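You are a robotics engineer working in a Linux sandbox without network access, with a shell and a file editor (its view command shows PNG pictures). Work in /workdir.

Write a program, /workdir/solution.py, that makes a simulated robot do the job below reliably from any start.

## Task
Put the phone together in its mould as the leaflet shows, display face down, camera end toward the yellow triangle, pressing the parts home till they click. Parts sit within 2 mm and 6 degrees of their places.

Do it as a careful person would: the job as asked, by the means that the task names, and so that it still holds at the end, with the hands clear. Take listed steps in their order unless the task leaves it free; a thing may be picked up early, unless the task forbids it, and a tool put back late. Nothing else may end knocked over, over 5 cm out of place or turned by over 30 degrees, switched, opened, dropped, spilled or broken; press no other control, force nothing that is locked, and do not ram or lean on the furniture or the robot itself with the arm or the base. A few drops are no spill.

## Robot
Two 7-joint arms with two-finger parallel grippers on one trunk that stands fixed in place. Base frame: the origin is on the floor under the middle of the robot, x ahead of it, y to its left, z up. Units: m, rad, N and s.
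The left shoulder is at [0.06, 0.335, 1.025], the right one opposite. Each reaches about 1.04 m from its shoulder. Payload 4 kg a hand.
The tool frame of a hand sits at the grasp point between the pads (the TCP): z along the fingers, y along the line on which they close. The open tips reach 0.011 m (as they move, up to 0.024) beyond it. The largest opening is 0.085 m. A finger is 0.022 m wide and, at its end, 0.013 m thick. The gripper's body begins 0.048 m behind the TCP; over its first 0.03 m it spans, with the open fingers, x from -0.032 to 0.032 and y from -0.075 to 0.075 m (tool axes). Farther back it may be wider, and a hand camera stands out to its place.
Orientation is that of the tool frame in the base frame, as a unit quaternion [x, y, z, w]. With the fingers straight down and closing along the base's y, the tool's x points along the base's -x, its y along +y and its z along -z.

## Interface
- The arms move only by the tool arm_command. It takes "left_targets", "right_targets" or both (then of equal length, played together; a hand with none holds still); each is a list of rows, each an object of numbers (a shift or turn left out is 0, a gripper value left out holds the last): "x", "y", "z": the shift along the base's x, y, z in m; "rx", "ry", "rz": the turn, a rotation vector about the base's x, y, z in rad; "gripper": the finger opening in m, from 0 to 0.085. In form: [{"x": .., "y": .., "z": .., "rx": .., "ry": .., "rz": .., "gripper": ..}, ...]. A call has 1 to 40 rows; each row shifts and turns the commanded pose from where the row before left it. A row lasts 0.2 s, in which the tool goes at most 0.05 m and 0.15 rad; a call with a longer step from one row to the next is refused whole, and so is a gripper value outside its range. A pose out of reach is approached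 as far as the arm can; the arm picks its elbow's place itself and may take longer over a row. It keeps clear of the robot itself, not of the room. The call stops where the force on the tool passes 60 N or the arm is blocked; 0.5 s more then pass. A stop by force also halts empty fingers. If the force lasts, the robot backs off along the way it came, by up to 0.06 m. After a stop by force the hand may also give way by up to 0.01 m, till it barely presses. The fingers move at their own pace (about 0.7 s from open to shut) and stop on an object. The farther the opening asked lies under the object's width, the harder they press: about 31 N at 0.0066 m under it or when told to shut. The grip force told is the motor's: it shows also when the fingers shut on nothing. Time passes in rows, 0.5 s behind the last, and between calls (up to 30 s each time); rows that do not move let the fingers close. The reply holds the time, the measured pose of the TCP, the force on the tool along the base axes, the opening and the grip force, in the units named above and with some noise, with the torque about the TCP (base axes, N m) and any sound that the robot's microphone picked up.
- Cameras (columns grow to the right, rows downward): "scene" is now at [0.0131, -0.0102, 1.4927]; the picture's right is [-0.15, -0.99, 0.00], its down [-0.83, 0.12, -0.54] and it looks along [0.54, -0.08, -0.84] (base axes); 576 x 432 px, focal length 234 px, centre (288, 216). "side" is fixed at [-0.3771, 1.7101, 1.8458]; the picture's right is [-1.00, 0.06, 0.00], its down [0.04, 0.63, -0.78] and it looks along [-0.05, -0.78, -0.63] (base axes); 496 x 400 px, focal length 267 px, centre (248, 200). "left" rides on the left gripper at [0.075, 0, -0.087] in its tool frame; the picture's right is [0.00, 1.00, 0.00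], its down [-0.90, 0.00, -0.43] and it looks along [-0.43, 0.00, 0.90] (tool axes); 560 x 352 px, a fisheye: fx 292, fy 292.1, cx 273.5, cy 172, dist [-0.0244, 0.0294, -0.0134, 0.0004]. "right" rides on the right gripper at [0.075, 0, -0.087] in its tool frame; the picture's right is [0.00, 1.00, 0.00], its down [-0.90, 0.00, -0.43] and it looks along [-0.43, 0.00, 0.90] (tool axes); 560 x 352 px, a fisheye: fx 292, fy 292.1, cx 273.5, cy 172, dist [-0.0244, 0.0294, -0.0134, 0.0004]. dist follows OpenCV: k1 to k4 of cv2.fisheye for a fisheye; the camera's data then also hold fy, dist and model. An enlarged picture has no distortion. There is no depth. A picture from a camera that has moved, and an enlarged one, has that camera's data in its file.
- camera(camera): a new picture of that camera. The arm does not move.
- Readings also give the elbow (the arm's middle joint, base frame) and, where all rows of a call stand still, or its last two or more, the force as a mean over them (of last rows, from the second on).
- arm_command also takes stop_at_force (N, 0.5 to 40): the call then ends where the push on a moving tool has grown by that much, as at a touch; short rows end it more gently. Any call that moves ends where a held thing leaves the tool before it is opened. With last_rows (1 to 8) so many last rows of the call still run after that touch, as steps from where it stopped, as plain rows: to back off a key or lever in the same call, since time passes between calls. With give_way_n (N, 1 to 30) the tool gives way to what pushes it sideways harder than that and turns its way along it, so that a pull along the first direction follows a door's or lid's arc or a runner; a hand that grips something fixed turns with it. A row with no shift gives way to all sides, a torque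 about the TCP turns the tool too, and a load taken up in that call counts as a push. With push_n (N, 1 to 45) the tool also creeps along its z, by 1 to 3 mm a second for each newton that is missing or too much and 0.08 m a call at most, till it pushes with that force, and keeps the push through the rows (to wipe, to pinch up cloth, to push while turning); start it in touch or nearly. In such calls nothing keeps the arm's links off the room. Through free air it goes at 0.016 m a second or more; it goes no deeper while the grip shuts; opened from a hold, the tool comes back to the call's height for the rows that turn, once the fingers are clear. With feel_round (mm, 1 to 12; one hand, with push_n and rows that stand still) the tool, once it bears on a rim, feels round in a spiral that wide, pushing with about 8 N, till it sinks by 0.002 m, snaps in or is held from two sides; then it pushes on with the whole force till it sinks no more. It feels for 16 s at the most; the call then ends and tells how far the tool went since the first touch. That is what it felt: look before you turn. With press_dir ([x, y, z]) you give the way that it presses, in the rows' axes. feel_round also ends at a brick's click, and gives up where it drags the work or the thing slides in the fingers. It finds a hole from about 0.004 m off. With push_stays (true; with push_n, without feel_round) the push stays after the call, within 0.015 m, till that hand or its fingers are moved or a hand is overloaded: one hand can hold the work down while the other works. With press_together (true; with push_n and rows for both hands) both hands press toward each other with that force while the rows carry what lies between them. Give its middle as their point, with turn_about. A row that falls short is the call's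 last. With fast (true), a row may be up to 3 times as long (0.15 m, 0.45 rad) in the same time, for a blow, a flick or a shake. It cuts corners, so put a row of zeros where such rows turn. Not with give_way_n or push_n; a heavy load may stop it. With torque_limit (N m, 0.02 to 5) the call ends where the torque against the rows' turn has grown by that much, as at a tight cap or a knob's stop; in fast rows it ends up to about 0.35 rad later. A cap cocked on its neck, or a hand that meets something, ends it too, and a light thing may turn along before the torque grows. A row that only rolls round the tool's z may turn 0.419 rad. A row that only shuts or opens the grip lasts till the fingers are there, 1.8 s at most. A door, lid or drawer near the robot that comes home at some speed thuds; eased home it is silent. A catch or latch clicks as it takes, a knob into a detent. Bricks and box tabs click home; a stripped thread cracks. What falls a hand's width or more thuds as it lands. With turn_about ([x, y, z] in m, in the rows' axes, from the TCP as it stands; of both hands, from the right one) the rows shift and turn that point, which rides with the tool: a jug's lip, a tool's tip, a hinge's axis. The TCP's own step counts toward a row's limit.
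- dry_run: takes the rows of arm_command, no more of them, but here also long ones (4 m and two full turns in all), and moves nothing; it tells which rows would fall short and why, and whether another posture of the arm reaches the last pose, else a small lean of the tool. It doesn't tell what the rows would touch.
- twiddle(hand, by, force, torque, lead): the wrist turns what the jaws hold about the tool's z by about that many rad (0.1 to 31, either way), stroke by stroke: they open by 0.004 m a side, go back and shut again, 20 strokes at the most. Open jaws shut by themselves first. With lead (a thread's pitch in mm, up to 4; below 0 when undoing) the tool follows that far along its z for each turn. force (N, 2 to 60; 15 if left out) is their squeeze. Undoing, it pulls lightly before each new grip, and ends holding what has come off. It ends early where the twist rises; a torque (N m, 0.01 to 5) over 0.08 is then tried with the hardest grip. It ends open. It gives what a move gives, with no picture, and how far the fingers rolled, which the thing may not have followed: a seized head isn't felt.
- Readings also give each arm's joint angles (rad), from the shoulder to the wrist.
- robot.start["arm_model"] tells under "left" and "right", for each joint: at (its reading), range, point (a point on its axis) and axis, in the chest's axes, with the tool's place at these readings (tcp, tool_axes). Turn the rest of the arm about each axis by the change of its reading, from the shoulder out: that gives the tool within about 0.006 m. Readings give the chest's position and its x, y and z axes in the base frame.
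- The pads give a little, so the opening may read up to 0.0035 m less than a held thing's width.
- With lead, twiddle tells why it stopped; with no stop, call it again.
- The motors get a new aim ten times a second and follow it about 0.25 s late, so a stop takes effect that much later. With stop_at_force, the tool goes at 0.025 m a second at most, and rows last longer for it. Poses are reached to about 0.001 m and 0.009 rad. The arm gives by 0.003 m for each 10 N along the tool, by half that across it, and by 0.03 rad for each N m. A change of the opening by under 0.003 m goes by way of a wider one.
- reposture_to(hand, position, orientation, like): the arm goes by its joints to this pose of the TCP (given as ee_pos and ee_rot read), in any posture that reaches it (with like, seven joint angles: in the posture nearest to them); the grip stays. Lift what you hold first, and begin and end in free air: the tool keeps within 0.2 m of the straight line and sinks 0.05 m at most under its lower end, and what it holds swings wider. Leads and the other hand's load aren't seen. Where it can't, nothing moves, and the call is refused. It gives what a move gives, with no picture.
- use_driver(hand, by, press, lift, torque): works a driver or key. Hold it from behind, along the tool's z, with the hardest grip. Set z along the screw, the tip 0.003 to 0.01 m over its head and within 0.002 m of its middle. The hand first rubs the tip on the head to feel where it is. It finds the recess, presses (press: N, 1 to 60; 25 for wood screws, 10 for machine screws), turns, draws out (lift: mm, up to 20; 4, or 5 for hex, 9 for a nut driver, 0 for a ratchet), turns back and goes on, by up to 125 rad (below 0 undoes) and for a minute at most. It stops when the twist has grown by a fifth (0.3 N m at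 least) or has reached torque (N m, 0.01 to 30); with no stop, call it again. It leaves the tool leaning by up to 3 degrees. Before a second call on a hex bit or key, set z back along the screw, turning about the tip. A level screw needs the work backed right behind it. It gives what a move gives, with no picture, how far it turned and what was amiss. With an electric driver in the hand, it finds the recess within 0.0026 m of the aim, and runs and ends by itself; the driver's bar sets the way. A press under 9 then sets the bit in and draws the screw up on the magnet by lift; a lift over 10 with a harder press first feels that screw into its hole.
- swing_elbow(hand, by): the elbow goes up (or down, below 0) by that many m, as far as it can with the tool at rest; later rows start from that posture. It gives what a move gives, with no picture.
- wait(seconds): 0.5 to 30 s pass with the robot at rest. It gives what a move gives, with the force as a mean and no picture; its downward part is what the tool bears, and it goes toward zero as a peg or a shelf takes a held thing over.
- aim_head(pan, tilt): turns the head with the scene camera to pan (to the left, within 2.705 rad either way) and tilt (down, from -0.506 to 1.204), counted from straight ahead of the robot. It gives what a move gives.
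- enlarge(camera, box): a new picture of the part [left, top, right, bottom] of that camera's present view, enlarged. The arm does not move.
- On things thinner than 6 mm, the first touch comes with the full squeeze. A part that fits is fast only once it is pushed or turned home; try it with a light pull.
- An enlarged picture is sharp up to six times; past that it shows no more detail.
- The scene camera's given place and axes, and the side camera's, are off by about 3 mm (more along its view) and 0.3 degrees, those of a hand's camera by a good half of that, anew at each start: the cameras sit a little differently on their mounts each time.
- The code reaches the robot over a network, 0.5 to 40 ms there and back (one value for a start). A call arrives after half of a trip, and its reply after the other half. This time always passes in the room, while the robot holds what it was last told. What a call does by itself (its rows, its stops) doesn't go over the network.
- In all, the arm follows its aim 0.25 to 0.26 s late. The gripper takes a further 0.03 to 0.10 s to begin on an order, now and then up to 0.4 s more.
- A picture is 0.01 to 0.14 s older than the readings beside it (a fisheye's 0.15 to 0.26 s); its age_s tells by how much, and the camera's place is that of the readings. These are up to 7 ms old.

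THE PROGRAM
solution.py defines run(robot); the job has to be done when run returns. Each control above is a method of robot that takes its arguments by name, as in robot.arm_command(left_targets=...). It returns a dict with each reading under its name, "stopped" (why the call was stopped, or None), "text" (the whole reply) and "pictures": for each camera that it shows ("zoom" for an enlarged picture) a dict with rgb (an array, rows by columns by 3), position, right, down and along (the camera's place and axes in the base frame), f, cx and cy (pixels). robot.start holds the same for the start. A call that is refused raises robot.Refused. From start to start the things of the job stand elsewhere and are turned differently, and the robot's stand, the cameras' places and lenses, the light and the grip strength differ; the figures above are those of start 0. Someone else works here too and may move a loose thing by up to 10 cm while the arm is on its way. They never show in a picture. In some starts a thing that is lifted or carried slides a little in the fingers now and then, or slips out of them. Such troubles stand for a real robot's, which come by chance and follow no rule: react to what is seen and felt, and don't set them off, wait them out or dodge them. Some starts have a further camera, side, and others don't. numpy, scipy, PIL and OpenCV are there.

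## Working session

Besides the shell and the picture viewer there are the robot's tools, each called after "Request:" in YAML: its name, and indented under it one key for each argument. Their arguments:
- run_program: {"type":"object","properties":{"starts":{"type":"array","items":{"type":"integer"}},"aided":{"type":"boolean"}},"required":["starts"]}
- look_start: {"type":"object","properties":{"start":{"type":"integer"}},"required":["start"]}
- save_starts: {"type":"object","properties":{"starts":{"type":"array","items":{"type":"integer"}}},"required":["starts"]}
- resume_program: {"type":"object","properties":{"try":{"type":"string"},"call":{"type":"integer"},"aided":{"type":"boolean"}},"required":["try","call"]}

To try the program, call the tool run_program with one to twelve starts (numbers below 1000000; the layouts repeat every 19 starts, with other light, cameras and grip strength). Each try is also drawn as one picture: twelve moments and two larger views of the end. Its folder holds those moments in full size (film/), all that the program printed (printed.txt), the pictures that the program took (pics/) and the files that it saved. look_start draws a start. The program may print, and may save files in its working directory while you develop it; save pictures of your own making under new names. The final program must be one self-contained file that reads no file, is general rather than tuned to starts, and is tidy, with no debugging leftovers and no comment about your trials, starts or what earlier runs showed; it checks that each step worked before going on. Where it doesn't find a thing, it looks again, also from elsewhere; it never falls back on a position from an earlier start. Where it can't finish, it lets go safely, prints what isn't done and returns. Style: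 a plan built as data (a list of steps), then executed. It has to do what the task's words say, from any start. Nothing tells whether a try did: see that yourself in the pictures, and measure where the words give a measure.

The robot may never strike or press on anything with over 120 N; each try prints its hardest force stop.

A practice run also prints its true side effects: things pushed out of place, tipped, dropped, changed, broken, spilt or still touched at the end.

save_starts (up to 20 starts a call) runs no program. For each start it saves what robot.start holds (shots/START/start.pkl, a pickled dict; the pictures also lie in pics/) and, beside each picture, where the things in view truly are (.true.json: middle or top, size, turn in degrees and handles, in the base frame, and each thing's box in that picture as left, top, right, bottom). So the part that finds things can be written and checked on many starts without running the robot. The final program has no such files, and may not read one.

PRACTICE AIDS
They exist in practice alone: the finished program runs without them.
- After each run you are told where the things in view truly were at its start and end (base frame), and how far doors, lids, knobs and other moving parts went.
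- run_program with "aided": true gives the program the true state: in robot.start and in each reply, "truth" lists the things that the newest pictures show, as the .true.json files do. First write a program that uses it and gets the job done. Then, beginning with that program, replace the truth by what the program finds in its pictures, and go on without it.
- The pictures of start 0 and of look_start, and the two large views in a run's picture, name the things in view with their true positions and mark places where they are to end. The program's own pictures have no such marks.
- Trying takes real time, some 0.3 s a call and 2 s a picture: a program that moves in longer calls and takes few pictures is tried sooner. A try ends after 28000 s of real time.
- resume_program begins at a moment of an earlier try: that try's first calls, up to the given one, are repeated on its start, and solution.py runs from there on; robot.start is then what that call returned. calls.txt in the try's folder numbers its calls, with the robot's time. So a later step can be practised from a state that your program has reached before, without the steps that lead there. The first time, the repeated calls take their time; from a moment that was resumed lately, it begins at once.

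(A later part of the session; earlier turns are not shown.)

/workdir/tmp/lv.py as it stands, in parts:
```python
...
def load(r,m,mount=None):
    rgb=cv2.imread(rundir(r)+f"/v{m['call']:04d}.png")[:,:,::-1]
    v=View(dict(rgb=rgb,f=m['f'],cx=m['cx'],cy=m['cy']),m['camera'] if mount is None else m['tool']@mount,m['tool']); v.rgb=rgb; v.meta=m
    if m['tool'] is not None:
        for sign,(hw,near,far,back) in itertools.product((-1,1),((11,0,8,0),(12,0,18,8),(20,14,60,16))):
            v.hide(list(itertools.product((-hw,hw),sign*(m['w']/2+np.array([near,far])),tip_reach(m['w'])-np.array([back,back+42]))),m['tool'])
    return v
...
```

```bash
cd /workdir && cat src/d_job.py
```

```text
# ------------------------------------------------------------------ the plan

# A grip or a press names a place on the part (x, y) and whether the fingers close along its x or its y.
# A grip adds the height of the fingertips over the part's underside and the width between the pads.
Grip = namedtuple("Grip", "along x y tip width")
Press = namedtuple("Press", "along x y")
Step = namedtuple("Step", "part seat symmetry grip presses")

PLAN = [
    Step("display", (0, 0, 0), 1, Grip("x", 0, 0, -2, 60), []),
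    Step("middle frame", (0, 0, 2), 1, Grip("x", 0, 0, -1.2, 60), [Press("x", 0, -4)]),
    Step("selfie camera", (14.5, 56, 3), 4, Grip("x", 0, 0, 1, 10), [Press("x", 0, 0)]),
    Step("earpiece", (0, 56, 3), 2, Grip("y", -3, 0, 1.3, 10), [Press("y", -3, 0)]),
    Step("main board", (0, 36.75, 3), 1, Grip("x", 0, -1, -1.2, 54), [Press("x", 2, -1), Press("x", 12, -1)]),
    Step("wide camera", (-4.9, 38.9, 3.8), 4, Grip("x", 0, 0, 0.7, 9.8), [Press("x", 0, 0)]),
    Step("main camera", (-18.8, 38.9, 3.8), 4, Grip("y", -3.2, 0, 0.9, 12.8), [Press("y", -3, 0)]),
    Step("board cover", (15.1, 40.2, 5.3), 1, Grip("y", 0.5, 0, 0, 16.4), [Press("y", 0.5, 0)]),
    Step("vibration motor", (22.3, -44, 3), 0, Grip("x", 0, 0, 1.2, 9.2), [Press("x", 0, 0)]),
    Step("charging board", (7.2, -50.1, 3), 1, Grip("x", 0, -10.5, 1.2, 8.8), [Press("x", 0, -5)]),
    Step("loudspeaker", (-12.2, -50.1, 3), 1, Grip("y", 0, 0, 1.6, 21.4), [Press("y", 0, 0)]),
    Step("port cover", (7.2, -54.4, 3.8), 2, Grip("y", 1.5, 0, 1.4, 13), [Press("x", 0, 0)]),
    Step("battery", (0, -7.4, 3), 1, Grip("x", 0, 0, 1.5, 44), [Press("x", 0, 0)]),
    Step("link cable", (9.85, -7.5, 4.8), 1, Grip("x", 0, 0, 1.7, 11), [Press("x", 0, 0), Press("x", 0, 26), Press("x", 0, -26)]),
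    Step("back", (0, 0, 3), 1, Grip("x", 0, 0, 2, 60), [Press("x", 0, 0), Press("x", 0, 30), Press("x", 0, -30)]),
    Step("lens cover", (-12.35, 38.9, 10), 1, Grip("y", 0, 0, 0, 18), [Press("y", 0, 0)]),
]

BENCH = 758      # rough height of the mould's bed, to aim the first looks
STAND = -5       # the parts' stands, over the bed
CLEAR = 24       # the fingertips cross the bench this high over the bed
SQUEEZE = 2.5    # the fingers are sent this far inside a part's width
PUSH = 22        # the most that a part is pressed with, N


# ------------------------------------------------------------------ the work


def highest(shape, footprint):
    """The top of what a shape has under a convex footprint."""
    footprint = cv2.convexHull(np.float32(footprint[:, :2]))
    return max((p.high for p in shape if cv2.intersectConvexConvex(np.float32(p.outline), footprint)[0] > 0.05), default=-np.inf)


def locate(view, shape, guess, span, turn, ground=MAT):
    """Find a level shape near a guess in one view. Gives how well its colours match, and the fit of its edges."""
    score, frame = candidates(view, shape, guess[:3, 3], span, yaw_range(shape, yaw_of(guess), turn), ground)[0]
    frame = sweep(view, shape, frame, (1.6, 1.6, 0, 0, 0, 1.4))
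    return score, refine([view], shape, frame, (2, 2, 0, 0, 0, 2))


def triangulate(views, frames, shape):
    """Lift or lower the poses that two views found on one level till they meet. Gives the pose and the gap left."""
    tops = [carry(frame, (0, 0, height_of(shape) / 2)) for frame in frames]
    slopes = [(top - view.camera[:3, 3]) / (top - view.camera[:3, 3])[2] for top, view in zip(tops, views)]
    apart = slopes[0] - slopes[1]
    lift = (tops[1] - tops[0])[:2] @ apart[:2] / (apart @ apart)
    return pose(*slopes[1] * lift) @ frames[1], np.linalg.norm((tops[1] - tops[0] - lift * apart)[:2])


def aimed(point, heading, lean, distance):
    """The tool's pose from which its camera looks at a point, leaning that far from the vertical."""
    camera = pose(*point, heading) @ DOWNWARD @ rigid(turn=(0, -lean, 0)) @ pose(z=-distance, yaw=np.pi / 2)
    return camera @ inverse(MOUNT)


class Work:
    """What is known of the bench, and the things that the hands do on it."""

    def __init__(self, robot):
        self.robot = robot
        self.hands = [Hand(robot, "left"), Hand(robot, "right")]
        self.hand = self.hands[0]
        self.moulds, self.overviews, self.grains = {}, [], {}
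        self.play, self.built = np.eye(4), []

    @property
    def mould(self):
        return self.moulds[self.hand.name]

    @property
    def phone(self):
        return self.mould @ self.play

    @property
    def level(self):
        return self.mould[2, 3] + CLEAR

    def use(self, hand):
        if hand is not self.hand:
            self.hand.park()
            self.hand = hand

    def scene(self, x=0, y=0, z=0):
        """The mould with what is built so far, as seen from a seat."""
        return moved(SHAPES["mould"] + self.built, -x, -y, -z)

    def fingers_at(self, place, frame, z, opening):
        turn = self.hand.side * np.pi / 2 * (place.along == "y")
        return upright(frame @ pose(place.x, place.y, z, turn), opening)

    # finding the mould

    def prepare(self):
        for hand in self.hands:
            hand.park()
            hand.unwind()
        for guess in self.mould_guesses():
            try:
                for hand in self.hands:
                    self.use(hand)
                    guess = self.moulds[hand.name] = self.measure_mould(guess)
                    self.overviews += self.survey([carry(guess, (-145 * hand.side, y, STAND)) for y in (-45, 85)])
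                return
            except Trouble as trouble:
                print("mould:", trouble)
        raise Trouble("the mould was not found")

    def mould_guesses(self):
        shape = SHAPES["mould"]
        for pan in (0, 0.4, -0.4):
            self.robot.aim_head(pan=pan, tilt=0.94)
            rows, columns = self.robot.start["pictures"]["scene"]["rgb"].shape[:2]
            box = [int(size * share) for share in (0.34, 0.66) for size in (columns, rows)]
            picture = self.robot.enlarge(camera="scene", box=box)["pictures"]["zoom"]
            view = View(picture, camera_pose(picture))
            middle = view.camera[:3, 3] + view.camera[:3, 2] * (BENCH - view.camera[2, 3]) / view.camera[2, 2]
            for _, guess in candidates(view, shape, middle, 260, yaw_range(shape, -np.pi / 2, 0.7), WOOD, 2):
                yield guess

    def measure_mould(self, guess):
        """Touch the bed for its height, then fit the mould and the camera's seat on the hand to several views."""
        hand, shape, views, fits = self.hand, SHAPES["mould"], [], []
        for heading, lean, y in ((0, 0.45, 0), (0, 0.8, 10), (1, 0.45, 0), (1, 0.75, -30), (1.6, 0.45, 0)):
            hand.travel(aimed(carry(guess, (0, y, 0)), yaw_of(guess) + heading * hand.side * np.pi / 2, lean, 215), guess[2, 3] + 50, 85)
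            views.append(hand.look(carry(guess, outline(-40, 40, -75, 95) @ np.eye(2, 3))))
            if not fits:
                guess = self.touch_bed(locate(views[0], shape, guess, 30, 0.12, WOOD)[1])
            fits.append(locate(views[-1], shape, guess, 15, 0.06, WOOD)[1])
            guess = fits[0].pose
        corners, mount = bounds(shape) * 0.6, MOUNT

        def apply(numbers):
            return shaken(mount, numbers[:6], 150), shaken(guess, (*numbers[6:8], 0, 0, 0, numbers[8]), 70)

        def seen_at(numbers):
            seat, mould = apply(numbers)
            return [inverse(view.tool @ seat) @ mould for view in views]

        def misses(numbers):
            return np.concatenate([(view.pixels(carry(seen, corners)) - view.project(corners, fit.pose)).ravel() * fit.support
                                   for view, fit, seen in zip(views, fits, seen_at(numbers))] + [numbers[:6]])

        mount, guess = apply(least_squares(misses, np.zeros(9), loss="soft_l1", f_scale=2).x)
        for reaches in ((2, 1.5, 1), (1, 0.7, 0.5, 0.4)):
            for view in views:
                view.camera = view.tool @ mount
            numbers, support = align(views, [visible_edges(view, shape, guess) for view in views], seen_at,
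                                     (1.5, 1.5, 1.5, 0.6, 0.6, 0.6, 5, 5, 5), reaches)
            mount, guess = apply(numbers)
        if support < 0.55:
            raise Trouble("its edges do not fit the pictures")
        hand.mount = mount
        return guess

    def touch_bed(self, fit):
        if fit.support < 0.35:
            raise Trouble("it is not where it seemed to be")
        hand = self.hand
        hand.travel(upright(raised(fit.pose, 20), 0), fit.pose[2, 3] + 30, 0)
        if hand.feel(upright(raised(fit.pose, -12), 0), 1, 3) or hand.bear(4, 3, 0.8) < 4:
            raise Trouble("its bed was not felt")
        return raised(fit.pose, hand.tips[2] - fit.pose[2, 3])

    # finding a part

    def survey(self, points):
        """Overviews of the bench round these points."""
        overviews = []
        for point in points:
            self.hand.travel(aimed(point, yaw_of(self.mould), 0.45, 270), self.level + 40, 85)
            overviews.append((self.hand, point, self.hand.look(point + outline(-105, 105, -105, 105) @ np.eye(2, 3))))
        return overviews

    def guesses(self, step):
        """Where a part may lie, likeliest first, as (hand, pose, colour of the ground)."""
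        shape = SHAPES[step.part]
        found = [(score, hand, frame) for hand, point, view in self.overviews
                 for score, frame in candidates(view, shape, point, 110, yaw_range(shape, yaw_of(self.mould), 0.25), MAT, 2)]
        for score, hand, frame in sorted(found, key=lambda entry: -entry[0])[:2]:
            yield hand, frame, MAT

    def inspect(self, step, guess, ground):
        """Measure a part from the side and then from just above it."""
        hand, shape, grip = self.hand, SHAPES[step.part], step.grip
        views, frames, opening = [], [], grip.width + 12
        for aside in (1, 0):
            above = self.fingers_at(grip, guess, self.level - guess[2, 3], opening)
            inward = np.sign(carry(inverse(above), self.mould[:3, 3])[1])
            hand.travel(above @ pose(-45 * aside, 55 * aside * inward, -20 * aside), self.level, opening)
            views.append(hand.look(carry(guess, bounds(shape) + np.sign(bounds(shape)) * (12, 12, 0))))
            score, fit = locate(views[-1], shape, guess, 16, 0.15, ground)
            if score < 0.4:
                raise Trouble("it is not where it was seen")
            guess = fit.pose
            frames.append(guess)
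        frame, gap = triangulate(views, frames, shape)
        if abs(frame[2, 3] - self.mould[2, 3] - STAND) < 2:
            frame = raised(frame, self.mould[2, 3] + STAND - frame[2, 3])
            fit = refine(views[1:], shape, frames[1] if abs(frames[1][2, 3] - frame[2, 3]) < 0.5 else frame, (2, 2, 0, 0, 0, 2))
        else:
            fit = refine(views, shape, frame, (2, 2, 2, 0.3, 0.3, 2))
        if gap > 2 or fit.support < 0.5:
            raise Trouble("its edges do not fit the pictures")
        return self.oriented(step, fit.pose)

    def oriented(self, step, frame):
        """Of the poses in which a part looks the same, take the one most in line with the kit."""
        grain = self.grains.setdefault(self.hand.name, yaw_of(frame))
        turn = yaw_of(frame) - grain
        return frame @ pose(yaw=(wrap(turn, 2 * np.pi / step.symmetry) if step.symmetry else 0) - turn)

    def find(self, step):
        for hand, guess, ground in self.guesses(step):
            self.use(hand)
            try:
                return self.inspect(step, self.oriented(step, guess) if not step.symmetry else guess, ground)
            except Trouble as trouble:
                print(f"{step.part}: {trouble}")
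        raise Trouble("it was not found")

    # moving a part

    def pick(self, step, frame):
        """Take a part and lift it. Gives its pose in the tool's frame."""
        hand, grip = self.hand, step.grip
        target = self.fingers_at(grip, frame, grip.tip, grip.width)
        hand.move(raised(target, self.level - frame[2, 3] - grip.tip), grip.width + 5)
        if not (hand.feel(raised(target, 2), 4) and hand.settle(target, 0.3, 0.012, force=3.5)):
            raise Trouble("the fingers met something on the way down")
        hand.grip(grip.width - SQUEEZE)
        held = inverse(hand.tool) @ frame
        if abs(hand.opening - grip.width) > 1.4:
            raise Trouble("the fingers did not close on it")
        held[1, 3] -= carry(held, (grip.x * (grip.along == "y"), grip.y * (grip.along == "x"), 0))[1]
        hand.move(raised(hand.tool, 4), stride=2)
        hand.move(raised(hand.tool, self.level - hand.tips[2]), stride=8)
        return self.in_hand(step, held)[0]

    def in_hand(self, step, held, around=()):
        """Look at the held part. Gives its pose in the tool's frame, and the view."""
        hand, shape = self.hand, SHAPES[step.part]
        view = hand.look(carry(hand.tool @ held, bounds(shape) + np.sign(bounds(shape)) * (16, 16, 0)))
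        spans = (0.4, 4) if step.grip.along == "x" else (4, 0.4)
        frame = sweep(view, shape, view.tool @ held, (*spans, 0, 0, 0, 0.7 * bool(step.symmetry)), around)
        fit = refine([view], shape, frame, (1, 1, 0.03, 0.03, 0.03, 0.5 * bool(step.symmetry)), around)
        if fit.support < 0.4:
            raise Trouble("it is not seen between the fingers")
        return inverse(view.tool) @ fit.pose, view

    def register(self, view, shape, frame):
        """Measure where the phone lies in a view, leaving out the pixels that a part covers."""
        if self.built:
            hidden = view.hidden.copy()
            view.hide(bounds(shape) + np.sign(bounds(shape)) * (0.3, 0.3, 0), frame)
            fit = refine([view], self.built, self.phone, (0.5, 0.5, 0, 0, 0, 0.3), SHAPES["mould"])
            view.hidden = hidden
            if fit.support > 0.4:
                self.play = inverse(self.mould) @ fit.pose

    def seat_of(self, step):
        return self.phone @ pose(*step.seat)

    def drop_of(self, step, held):
        """How high over its seat a part has to be let go, for the fingers to stay clear."""
        tool, width = pose(*step.seat) @ inverse(held), step.grip.width
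        pads = [outline(-PAD_WIDTH / 2 - 0.3, PAD_WIDTH / 2 + 0.3, *sorted(sign * (width / 2 + np.array([-0.4, PAD_DEPTH + 1]))))
                for sign in (-1, 1)]
        floor = max(highest(self.scene(), carry(tool, at_height(pad, tip_reach(width)))) for pad in pads)
        return max(floor + 0.4 - carry(tool, (0, 0, tip_reach(width)))[2], 0)

    def lay(self, step, held):
        """Carry the held part over its seat, line it up by sight, lower it and let go."""
        hand, shape, twist = self.hand, SHAPES[step.part], max(0.2 / radius_of(SHAPES[step.part]), 0.003)

        def over(height):
            return raised(self.seat_of(step), height) @ inverse(held)

        hand.travel(over(9), self.level, stride=25)
        height = 9
        for _ in range(4):
            held, view = self.in_hand(step, held, self.scene(*np.add(step.seat, (0, 0, height))))
            self.register(view, shape, view.tool @ held)
            drop = self.drop_of(step, held)
            if height < 9 and np.abs(hand.miss(over(height))[0][:2]).max() < 0.6:
                if hand.settle(over(drop), 0.15, twist, force=2.5) or hand.miss(over(drop))[0][2] > -0.6:
                    break
            height = max(drop, 2.8)
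            hand.settle(over(height), 0.2, twist, force=2.5)
        hand.grip(step.grip.width + 1.5)
        hand.move(raised(hand.tool, 7), stride=3)

    def examine(self, step):
        """Look at a part that lies at its seat. Gives its pose there, counted from the seat."""
        hand, shape, around = self.hand, SHAPES[step.part], self.scene(*step.seat)
        opening = step.grip.width + 16
        hand.travel(self.fingers_at(step.grip, self.seat_of(step), height_of(shape) + 14, opening), self.mould[2, 3] + 14, opening)
        view = hand.look(carry(self.seat_of(step), bounds(shape) + np.sign(bounds(shape)) * (16, 16, 0)))
        turn = bool(step.symmetry)
        frame = sweep(view, shape, self.seat_of(step), (2.8, 2.8, 0, 0, 0, 1.4 * turn), around)
        self.register(view, shape, frame)
        fit = refine([view], shape, frame, (1, 1, 0.1, 0.3, 0.3, turn), around)
        if fit.support < 0.4:
            raise Trouble("it does not lie at its seat")
        return inverse(self.seat_of(step)) @ fit.pose

    def press(self, step, spot, lies):
        """Press on a part with the shut fingertips. Gives whether it clicked."""
        hand, snaps = self.hand, self.hand.snaps
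        closed = pose(spot.x, spot.y, 0, np.pi / 2 * (spot.along == "y"))
        top = highest(SHAPES[step.part], carry(closed, at_height(outline(-PAD_DEPTH, PAD_DEPTH, -PAD_WIDTH / 2, PAD_WIDTH / 2), 0)))
        target = self.fingers_at(spot, self.seat_of(step) @ levelled(lies), top, 0)
        hand.move(raised(target, 12), 0)
        hand.grip(0)
        hand.feel(raised(target, 3), 3)
        hand.settle(raised(target, 1.5), 0.35, 0.02, force=2.5)
        hand.bear(PUSH, 5)
        hand.move(raised(hand.tool, 14), stride=4)
        return hand.snaps > snaps

    def install(self, step):
        snaps = sum(hand.snaps for hand in self.hands)
        self.lay(step, self.pick(step, self.find(step)))
        lies = self.examine(step)
        for spot in step.presses:
            if sum(hand.snaps for hand in self.hands) == snaps:
                self.press(step, spot, lies)
                lies = self.examine(step)
        self.built += moved(SHAPES[step.part], *step.seat)


def run(robot):
    work = Work(robot)
    work.prepare()
    for step in PLAN:
        work.install(step)
    work.hand.park()
```

```bash
cd /workdir && ls runs runs/012_start0 | head -60; python3 - <<'E'
import json,glob
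seen={}
for f in sorted(glob.glob('shots/0/pics/*.true.json')):
    d=json.load(open(f))
    L=d if isinstance(d,list) else d.get('things',d)
    for t in L:
        if isinstance(t,dict):
            k=t.get('name')
            if k not in seen: seen[k]=t
for k,t in seen.items(): print({a:b for a,b in t.items() if a not in('box',)})
E
cat tmp/e3.py; tail -5 runs/010_start0/calls.txt
```

```text
runs:
002_start1
003_start0
004_start0
005_start0
006_start0
007_start0
008_start0
009_start0
010_start0
011_start0
012_start0

runs/012_start0:
calls.txt
film
film.png
log.txt
ov001.jpg
ov002.jpg
ov003.jpg
ov004.jpg
ov005.jpg
ov006.jpg
pics
printed.txt
solution.py
v0231.png
v0235.png
v0238.png
v0241.png
v0327.png
v0330.png
v0333.png
v0442.png
v0445.png
v0448.png
views.pkl
{'name': 'cleaned display', 'centre': [0.438, 0.174, 0.754], 'size': [0.06, 0.128, 0.002], 'yaw': -89.0, 'tilt': 0, 'foot_top_z': [0.753, 0.755]}
{'name': 'earpiece', 'centre': [0.421, -0.223, 0.755], 'size': [0.015, 0.01, 0.004], 'yaw': -89.0, 'tilt': 0, 'foot_top_z': [0.753, 0.757]}
{'name': 'selfie camera', 'centre': [0.469, -0.222, 0.755], 'size': [0.01, 0.01, 0.005], 'yaw': -89.0, 'tilt': 0, 'foot_top_z': [0.753, 0.758]}
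{'name': 'vibration motor', 'centre': [0.517, -0.221, 0.755], 'size': [0.009, 0.009, 0.004], 'yaw': -89.0, 'tilt': 0, 'foot_top_z': [0.753, 0.757]}
{'name': 'middle frame', 'centre': [0.439, 0.084, 0.755], 'size': [0.06, 0.128, 0.003], 'yaw': -89.0, 'tilt': 0, 'foot_top_z': [0.753, 0.756]}
{'name': 'main board', 'centre': [0.548, 0.175, 0.754], 'size': [0.054, 0.025, 0.002], 'yaw': -89.0, 'tilt': 0, 'foot_top_z': [0.753, 0.755]}
{'name': 'board cover', 'centre': [0.549, 0.085, 0.754], 'size': [0.023, 0.016, 0.003], 'yaw': -89.0, 'tilt': 0, 'foot_top_z': [0.753, 0.756]}
{'name': 'small battery', 'centre': [0.622, 0.176, 0.755], 'size': [0.044, 0.06, 0.005], 'yaw': -89.0, 'tilt': 0, 'foot_top_z': [0.753, 0.757]}
{'name': 'link cable', 'centre': [0.623, 0.086, 0.755], 'size': [0.011, 0.075, 0.003], 'yaw': -89.0, 'tilt': 0, 'foot_top_z': [0.753, 0.756]}
{'name': 'phone back', 'centre': [0.463, -0.132, 0.756], 'size': [0.06, 0.128, 0.007], 'yaw': -89.0, 'tilt': 0, 'foot_top_z': [0.753, 0.76]}
{'name': 'charging board', 'centre': [0.583, -0.116, 0.755], 'size': [0.017, 0.022, 0.004], 'yaw': -89.0, 'tilt': 0, 'foot_top_z': [0.753, 0.757]}
{'name': 'main camera', 'centre': [0.584, -0.174, 0.755], 'size': [0.013, 0.013, 0.005], 'yaw': -89.0, 'tilt': 0, 'foot_top_z': [0.753, 0.758]}
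{'name': 'wide camera', 'centre': [0.585, -0.232, 0.755], 'size': [0.01, 0.01, 0.004], 'yaw': -89.0, 'tilt': 0, 'foot_top_z': [0.753, 0.757]}
{'name': 'loudspeaker', 'centre': [0.647, -0.115, 0.755], 'size': [0.018, 0.022, 0.005], 'yaw': -89.0, 'tilt': 0, 'foot_top_z': [0.753, 0.758]}
{'name': 'port cover', 'centre': [0.648, -0.173, 0.755], 'size': [0.016, 0.013, 0.004], 'yaw': -89.0, 'tilt': 0, 'foot_top_z': [0.753, 0.757]}
{'name': 'lens cover', 'centre': [0.649, -0.231, 0.754], 'size': [0.031, 0.018, 0.003], 'yaw': -89.0, 'tilt': 0, 'foot_top_z': [0.753, 0.756]}

def curve(w, tag, x, y, top, fmax, along='y'):
    h = w.hand; t = w.fingers_at(Press(along, x, y), w.mould, top, 0)
    h.travel(raised(t, 6), w.level, 0); h.grip(0); Hand._settle(h, raised(t, 2.6), 0.4, 0.02, force=2.5)
    line, rest, out = h.tool, h.load(), []
    for i in range(45):
        s, r = h.miss(line); n = h.snaps; f = h.load((*0.7 * s[:2], -0.5 if len(out) < 12 else -1.5), 0.5 * r) - rest
        out.append(f"{h.tips[2]-757.85:.1f}/{f:.0f}" + ('SNAP' if h.snaps > n else ''))
        if f > fmax: break
    print(f'P {tag}', ' '.join(out[:16])); print('P     ', ' '.join(out[16:]))
    h.move(raised(h.tool, 22), stride=4)
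def sixdof(w, tag):
    h, sh, V = w.hand, SHAPES['middle frame'], []
    for heading, lean in ((0, 0.75), (1, 0.7), (1.9, 0.7)):
        h.travel(aimed(w.mould[:3, 3], yaw_of(w.mould) + heading * h.side * np.pi / 2, lean, 180), w.level + 10, 85)
        V.append(h.look(carry(w.mould, bounds(sh) * 1.1)))
    f = w.mould @ pose(z=2.6)
    for _ in range(2): F = refine(V, sh, f, (1, 1, 1, 1, 1, 1), moved(SHAPES['mould'], 0, 0, -2)); f = F.pose
    d = inverse(w.mould) @ f; print('P', tag, d[:3, 3], np.degrees(turn_of(d)), F.support, [(t['name'], t['foot_top_z'], t['tilt']) for t in DEV['truth'] if t['name'] in ('middle frame', 'cleaned display')])
def _run(robot):
    w = Work(robot); w.prepare(); L, R = w.hands
    sixdof(w, 'after snap')
    curve(w, 'centre', 0, -7, 3, 8); curve(w, 'near', 0, -29, 3, 8); curve(w, 'far', 0, 37, 3, 8)
    sixdof(w, 'after light')
    curve(w, 'far', 0, 37, 3, 30); curve(w, 'rim far', 0, 60, 5, 25);  curve(w, 'rim near', 0, -60, 5, 25)
    sixdof(w, 'after hard')
    L.park()
444 599.4 s arm_command
445 600.8 s arm_command
446 602.1 s arm_command
447 603.4 s arm_command
448 604.3 s arm_command
```

```bash
cd /workdir && cat runs/010_start0/log.txt | cut -c1-190 | sed -n 30,175p
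```

```text
    ov10 locate mould s=0.83 at [500.94 -13.97 757.92] deg [ -0.    -0.   -90.05] moved [-1.15 -0.08  0.  ]
      score 0.75
    ov11 locate mould s=0.72 at [501.23 -14.05 757.92] deg [ -0.    -0.   -90.11] moved [ 0.4  -0.13 -0.  ]
      score 0.71
    ov12 locate mould s=0.84 at [503.65 -11.4  757.92] deg [ -0.    -0.   -90.29] moved [-0.02  0.29  0.  ]
      score 0.74
  [58] measure_mould(22): [505.01 -15.08 757.92] -89.70 mount [1.9  1.12 0.71] [ 0.95  8.99 -6.03]
== 0 display (call 64)
    ov13 locate display s=0.75 at [-189.23  -66.89   -5.  ] deg [-0.   -0.    0.81] moved [-0.42 -0.26 -0.  ]
      score 0.79
    ov14 locate display s=0.69 at [-188.78  -67.04   -5.  ] deg [-0.    0.    0.54] moved [ 0.05 -0.15 -0.  ]
      score 0.88
    ov15 inspect display s=0.68 at [-188.78  -67.05   -5.  ] deg [-0.    0.    0.54] moved [ 0.   -0.02 -0.  ]
  [81] settle(6): True miss [-0.14  0.11 -0.36] [ 2.    0.01 -4.09] tips [-188.67  -66.92   -5.33] w=65.2 gf=0.0 F=[-1.  -0.7 -0.1]
  [82] grip(1): tips [-188.76  -66.82   -7.16] w=59.9 gf=8.2 F=[-1.   0.2  0.6]
    ov16 in_hand display s=0.82 at [-188.43  -67.22   25.49] deg [ 0.  -0.   0.7] moved [-0.06  0.03 -0.01]
    ov17 in_hand display s=0.85 at [-0.09  0.02  9.3 ] deg [ 0.47 -0.01  0.04] moved [ 0.01 -0.01  0.  ]
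  [90] drop_of(0): 0.00
  [109] settle(19): True miss [-0.13  0.07 -0.1 ] [-1.91  2.13  3.3 ] tips [-0.27 -0.06  0.74] w=59.9 gf=8.3 F=[ 1.4 -0.4  0.7]
    ov18 in_hand display s=0.82 at [0.68 0.32 2.8 ] deg [ 0.12 -0.24 -0.09] moved [ 0.01  0.   -0.  ]
  [111] drop_of(0): 0.00
  [124] settle(13): True miss [-0.03 -0.17  0.21] [ 6.18  2.17 -2.46] tips [-0.52 -0.16  0.44] w=59.9 gf=8.2 F=[-0.8 -0.2  0.1]
    ov19 in_hand display s=0.66 at [-0.05  0.19  2.57] deg [ 0.1  -0.35  0.12] moved [ 0.04  0.16 -0.03]
  [126] drop_of(0): 0.00
  [142] settle(16): True miss [-0.19 -0.13 -0.16] [-3.82  1.83  1.94] tips [-0.51 -0.16 -1.96] w=59.9 gf=8.7 F=[5.7 0.8 0.7]
  [143] grip(1): tips [-0.11 -0.22 -1.58] w=61.5 gf=0.0 F=[-0.4 -0.3 -0.8]
    ov20 examine display s=0.84 at [ 0.05 -0.09 -0.17] deg [-0.09  0.03 -0.13] moved [ 0.05 -0.09 -0.17]
  [149] examine(5): LIES [ 0.05 -0.09 -0.17] deg [-0.09  0.03 -0.13]
== done display calls 85 real 140s
== 1 middle frame (call 149)
    ov21 locate middle frame s=0.56 at [-98.82 -66.19  -5.  ] deg [0.   0.   0.78] moved [-0.12 -0.22  0.  ]
      score 0.85
    ov22 locate middle frame s=0.77 at [-98.7  -65.69  -5.  ] deg [0.   0.   0.76] moved [0.12 0.1  0.  ]
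      score 0.92
    ov23 inspect middle frame s=0.76 at [-98.7  -65.68  -5.  ] deg [0.   0.   0.75] moved [0. 0. 0.]
  [163] settle(4): True miss [-0.03 -0.1   0.24] [-0.04  6.   -4.51] tips [-98.8  -65.65  -5.02] w=65.6 gf=0.0 F=[ 0.6 -0.1  0.2]
  [164] grip(1): tips [-98.94 -65.75  -6.04] w=60.0 gf=8.8 F=[-0.3  0.5  0.3]
    ov24 in_hand middle frame s=0.58 at [-98.4  -65.66  25.48] deg [-0.09 -0.12  1.11] moved [ 0.21 -0.25  0.08]
    ov25 in_hand middle frame s=0.58 at [ 0.44  0.04 11.15] deg [ 0.28 -0.12 -0.4 ] moved [ 0.   -0.05  0.07]
    ov26 register phone s=0.00 at [0. 0. 0.] deg [ 0.  0. -0.] moved [0. 0. 0.]
  [172] drop_of(0): 1.59
  [196] settle(24): True miss [ 0.16  0.06 -0.15] [-1.88 -1.12  1.02] tips [-0.55 -0.33  3.76] w=60.0 gf=9.0 F=[0.  0.8 0. ]
    ov27 in_hand middle frame s=0.62 at [ 0.05 -0.24  5.03] deg [-0.04  0.1  -0.03] moved [-0.01 -0.08  0.08]
    ov28 register phone s=0.00 at [0. 0. 0.] deg [ 0.  0. -0.] moved [0. 0. 0.]
  [198] drop_of(0): 1.67
  [204] settle(6): True miss [-0.06 -0.15 -0.06] [-1.83 -0.72  0.44] tips [-0.75 -0.03  2.46] w=60.0 gf=8.5 F=[ 0.5 -0.1  0.7]
  [205] grip(1): tips [-0.04 -0.25  2.55] w=61.6 gf=0.0 F=[-0.7 -0.2 -0.4]
    ov29 register phone s=0.68 at [ 0.04 -0.53 -0.  ] deg [ 0.    0.   -0.01] moved [ 0.04 -0.53 -0.  ]
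    ov30 examine middle frame s=0.42 at [0.05 1.92 2.33] deg [ 0.15 -0.05  0.06] moved [ 0.05 -0.08  0.33]
  [211] examine(5): LIES [0.01 2.44 0.33] deg [ 0.15 -0.05  0.07]
  [213] grip(1): tips [ 0.24 -2.12 15.  ] w=0.1 gf=23.3 F=[-0.3  0.6  0.2]
  [222] settle(8): True miss [-0.04  0.37 -0.12] [ 0.   -2.    5.45] tips [ 0.38 -1.52  4.99] w=0.1 gf=21.3 F=[0.  0.  1.4]
         tips [-0.82 -1.82  4.99] w=0.1 gf=21.4 F=[ 0.7 -0.1 -0.1]
         tips [ 0.38 -1.67  4.89] w=0.1 gf=21.5 F=[-0.1 -1.2  2.1]
         tips [ 0.58 -1.57  4.69] w=0.1 gf=21.0 F=[-0.5  0.4  3.4]
  [226] arm_command ['heard: snap']
         tips [ 0.88 -1.37  3.59] w=0.1 gf=21.3 F=[-0.4  1.   4.7]
  [226] bear(4): 4.8 snaps 1 tips [ 0.88 -1.37  3.59] w=0.1 gf=21.3 F=[-0.4  1.   4.7]
    ov31 register phone s=0.00 at [ 0.04 -0.53 -0.  ] deg [ 0.    0.   -0.01] moved [-0.  0.  0.]
    ov32 examine middle frame s=0.69 at [0.02 0.03 2.56] deg [ 0.49  0.16 -0.1 ] moved [-0.03 -0.25  0.56]
  [231] examine(4): LIES [-0.03  0.55  0.56] deg [ 0.49  0.16 -0.09]
== done middle frame calls 82 real 130s
== 2 selfie camera (call 231)
    ov33 locate selfie camera s=0.97 at [207.21 -36.25  -5.  ] deg [-0.   -0.    1.57] moved [0.07 0.02 0.  ]
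      score 0.86
    ov34 locate selfie camera s=0.96 at [207.02 -36.64  -5.  ] deg [-0.    0.    1.55] moved [-0.19  0.21  0.  ]
      score 0.86
    ov35 inspect selfie camera s=0.96 at [207.02 -36.64  -5.  ] deg [-0.    0.    1.55] moved [-0.  0.  0.]
  [247] settle(6): True miss [ 0.01 -0.18  0.31] [-4.03  1.93 -1.73] tips [206.8  -36.08  -4.3 ] w=14.9 gf=0.1 F=[-0.1 -0.4  0.1]
  [248] grip(1): tips [206.8  -36.08  -4.31] w=10.3 gf=12.2 F=[ 0.2 -0.3  0.5]
    ov36 in_hand selfie camera s=0.75 at [207.04 -35.59  24.  ] deg [-0.01 -0.    1.87] moved [ 0.21 -0.16 -0.  ]
    ov37 in_hand selfie camera s=0.74 at [15.21 56.56 12.8 ] deg [-0.   -0.11  0.17] moved [ 0.03 -0.04 -0.  ]
    ov38 register phone s=0.85 at [0.49 0.52 0.  ] deg [ 0.    0.   -0.09] moved [0.45 1.05 0.  ]
  [256] drop_of(0): 1.71
  [279] settle(23): True miss [-0.22  0.23 -0.3 ] [ 1.96 -6.06 -2.7 ] tips [14.48 56.01  6.79] w=10.3 gf=11.8 F=[ 0.7 -0.9 -0.3]
    ov39 in_hand selfie camera s=0.75 at [15.31 56.79  6.2 ] deg [-0.21 -0.11  0.43] moved [-0.01  0.02 -0.  ]
    ov40 register phone s=0.82 at [0.62 0.57 0.  ] deg [ 0.    0.   -0.14] moved [0.13 0.04 0.  ]
  [281] drop_of(0): 1.71
  [290] settle(9): False miss [ 0.14  0.2  -0.09] [-0.06 -3.68 -0.11] tips [14.46 55.63  5.49] w=10.3 gf=11.8 F=[-0.2  2.2  3. ]
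  [291] grip(1): tips [15.45 55.43  5.68] w=11.8 gf=0.1 F=[-0.5 -0.1  0.9]
    ov41 register phone s=0.88 at [0.82 0.8  0.  ] deg [ 0.    0.   -0.13] moved [0.2  0.24 0.  ]
    ov42 examine selfie camera s=0.97 at [15.76 56.69  3.01] deg [ 1.89 -0.1  -0.21] moved [0.1  0.16 0.01]
  [295] examine(3): LIES [ 0.31 -0.08  0.01] deg [ 1.89 -0.09 -0.08]
  [297] grip(1): tips [15.12 55.84 17.69] w=0.3 gf=25.5 F=[-0.8 -0.3 -0.3]
  [305] settle(7): True miss [0.08 0.25 0.11] [4.   0.   7.48] tips [15.06 55.84  7.89] w=0.3 gf=21.1 F=[-0.1  0.7  1.3]
         tips [15.06 55.74  7.89] w=0.3 gf=21.2 F=[ 0.1 -0.3  1. ]
         tips [14.96 55.84  7.69] w=0.3 gf=20.9 F=[-0.8  0.6  2.8]
         tips [14.86 55.94  7.59] w=0.3 gf=20.9 F=[ 0.  -1.7  5.7]
         tips [14.82 56.18  7.49] w=0.3 gf=21.4 F=[-1.1  0.2  8.1]
         tips [14.82 56.23  7.49] w=0.3 gf=20.7 F=[-0.5 -0.2  6.6]
         tips [14.72 56.23  7.49] w=0.3 gf=20.7 F=[-0.2 -0.8 10.1]
         tips [14.72 56.23  7.49] w=0.3 gf=20.6 F=[ 1.6  1.3 10.9]
         tips [14.72 56.23  7.49] w=0.3 gf=20.8 F=[ 0.5  0.3 11.4]
         tips [14.72 56.18  7.39] w=0.3 gf=20.6 F=[-1.  -0.6 15.2]
         tips [14.66 56.19  7.39] w=0.3 gf=21.1 F=[ 0.4 -0.8 16.9]
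         tips [14.97 56.59  7.29] w=0.3 gf=20.7 F=[ 0.4 -1.1 17.9]
         tips [14.97 56.59  7.29] w=0.3 gf=21.3 F=[-1.  -1.4 21. ]
         tips [15.07 56.63  7.29] w=0.3 gf=20.7 F=[-0.1  0.  22.8]
         tips [15.11 56.63  7.29] w=0.3 gf=20.8 F=[ 0.3 -0.9 24.1]
  [319] bear(14): 23.1 snaps 0 tips [15.11 56.63  7.29] w=0.3 gf=20.8 F=[ 0.3 -0.9 24.1]
    ov43 register phone s=0.86 at [0.78 0.82 0.  ] deg [ 0.    0.   -0.17] moved [-0.04  0.02  0.  ]
    ov44 examine selfie camera s=0.97 at [15.81 56.49  3.01] deg [ 1.81 -0.16  0.23] moved [-0.04  0.12  0.01]
  [324] examine(4): LIES [ 0.37 -0.28  0.01] deg [ 1.81 -0.15  0.39]
== done selfie camera calls 93 real 140s
== 3 earpiece (call 324)
    ov45 locate earpiece s=0.83 at [208.8 -85.7  -5. ] deg [0.   0.   1.48] moved [-0.04  0.06 -0.  ]
      score 0.89
    ov46 locate earpiece s=1.00 at [207.97 -85.32  -5.  ] deg [-0.   -0.    1.38] moved [-0.17  0.11  0.  ]
      score 0.91
    ov47 inspect earpiece s=1.00 at [207.97 -85.32  -5.  ] deg [-0.   -0.    1.37] moved [-0.  0.  0.]
  [345] settle(13): True miss [ 0.36 -0.29  0.31] [ 0.04 -2.83 -7.56] tips [204.14 -85.98  -4.  ] w=14.7 gf=0.1 F=[0.1 0.5 0.2]
  [346] grip(1): tips [204.14 -85.98  -4.11] w=10.4 gf=17.9 F=[ 0.  -0.3 -0.5]
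    ov48 in_hand earpiece s=0.87 at [208.87 -86.14  23.1 ] deg [-0.   -0.05  1.93] moved [ 0.09 -0.09  0.  ]
    ov49 in_hand earpiece s=0.81 at [ 0.15 56.51 11.62] deg [ 0.08 -0.36 -0.14] moved [ 0.24 -0.02  0.  ]
    ov50 register phone s=0.59 at [1.44 0.49 0.  ] deg [ 0.    0.   -0.34] moved [ 0.66 -0.33  0.  ]
  [354] drop_of(0): 1.50
  [371] settle(17): True miss [ 0.1  -0.07  0.01] [ 0.67  1.39 -6.33] tips [-4.1  56.05  6.69] w=10.0 gf=17.4 F=[ 0.4 -0.2 -0.1]
    ov51 in_hand earpiece s=0.85 at [ 1.71 56.41  5.8 ] deg [ 0.08 -0.1   0.19] moved [ 0.   -0.01  0.  ]
    ov52 register phone s=0.67 at [ 1.57 -0.37  0.  ] deg [ 0.    0.   -0.25] moved [ 0.13 -0.86  0.  ]
  [373] drop_of(0): 1.50
  [376] settle(3): True miss [-0.04 -0.14 -0.09] [4.66 1.35 0.74] tips [-4.18 56.21  6.79] w=10.0 gf=17.1 F=[ 0.2  0.6 -0.4]
    ov53 in_hand earpiece s=0.87 at [ 1.71 55.77  6.01] deg [ 0.08 -0.34 -0.24] moved [ 0.03 -0.    0.  ]
    ov54 register phone s=0.72 at [ 1.86 -0.39  0.  ] deg [ 0.   -0.   -0.35] moved [ 0.29 -0.03  0.  ]
  [378] drop_of(0): 1.49
  [385] settle(7): False miss [ 0.35  0.09 -0.09] [-2.64  1.35 -2.07] tips [-3.97 55.83  5.49] w=10.0 gf=17.6 F=[ 0.8 -0.2  3.2]
  [386] grip(1): tips [-4.   55.53  5.38] w=11.7 gf=0.0 F=[ 0.3 -0.1  1.1]
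    ov55 register phone s=0.75 at [ 1.4  -0.58  0.  ] deg [ 0.    0.   -0.14] moved [-0.46 -0.19  0.  ]
    ov56 examine earpiece s=0.94 at [ 3.16 54.97  3.04] deg [-0.32 -5.48 -0.23] moved [ 0.96 -0.23  0.04]
  [390] examine(3): LIES [ 1.63 -0.44  0.04] deg [-0.31 -5.48 -0.09]
  [392] grip(1): tips [-0.69 55.33 19.7 ] w=0.1 gf=24.7 F=[ 0.7 -0.3  0.1]
  [401] settle(8): False miss [ 0.43  0.01 -0.52] [-5.65 -5.66 -1.34] tips [-1.36 55.13  9.2 ] w=0.1 gf=21.3 F=[-0.8  0.1  3.9]
         tips [-1.36 55.23  9.2 ] w=0.1 gf=21.1 F=[-0.8  1.1  4.3]
         tips [-1.4  55.26  9.1 ] w=0.1 gf=20.6 F=[-0.3  0.   5.6]
         tips [-1.33 55.43  9.  ] w=0.1 gf=20.7 F=[-0.3 -0.3  6.8]
         tips [-1.33 55.53  9.  ] w=0.1 gf=21.0 F=[-0.6 -0.7  8.9]
         tips [-1.43 55.53  9.  ] w=0.1 gf=21.0 F=[-2.5 -1.4 10.5]
         tips [-1.99 55.6   8.9 ] w=0.1 gf=21.3 F=[-1.8 -2.4 12.6]
         tips [-1.99 55.6   8.8 ] w=0.1 gf=21.2 F=[-1.3 -0.6 14.9]
         tips [-2.1 55.7  8.8] w=0.1 gf=20.8 F=[-1.1 -0.6 14.3]
         tips [-2.03 55.67  8.8 ] w=0.1 gf=21.0 F=[-2.9  0.  16.4]
         tips [-2.06 55.7   8.8 ] w=0.1 gf=21.4 F=[-0.2 -0.6 18.5]
         tips [-2.06 55.63  8.7 ] w=0.1 gf=21.1 F=[-1.3  1.5 21.6]
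         tips [-1.96 55.83  8.5 ] w=0.1 gf=21.1 F=[-1.3  0.2 17.8]
         tips [-1.49 55.96  8.3 ] w=0.1 gf=20.8 F=[-0.4  1.2 23.1]
         tips [-1.63 55.2   7.2 ] w=0.1 gf=20.5 F=[-0.1  0.1 22.1]
         tips [-1.67 55.16  7.1 ] w=0.1 gf=20.9 F=[-1.1  1.4 23.6]
```

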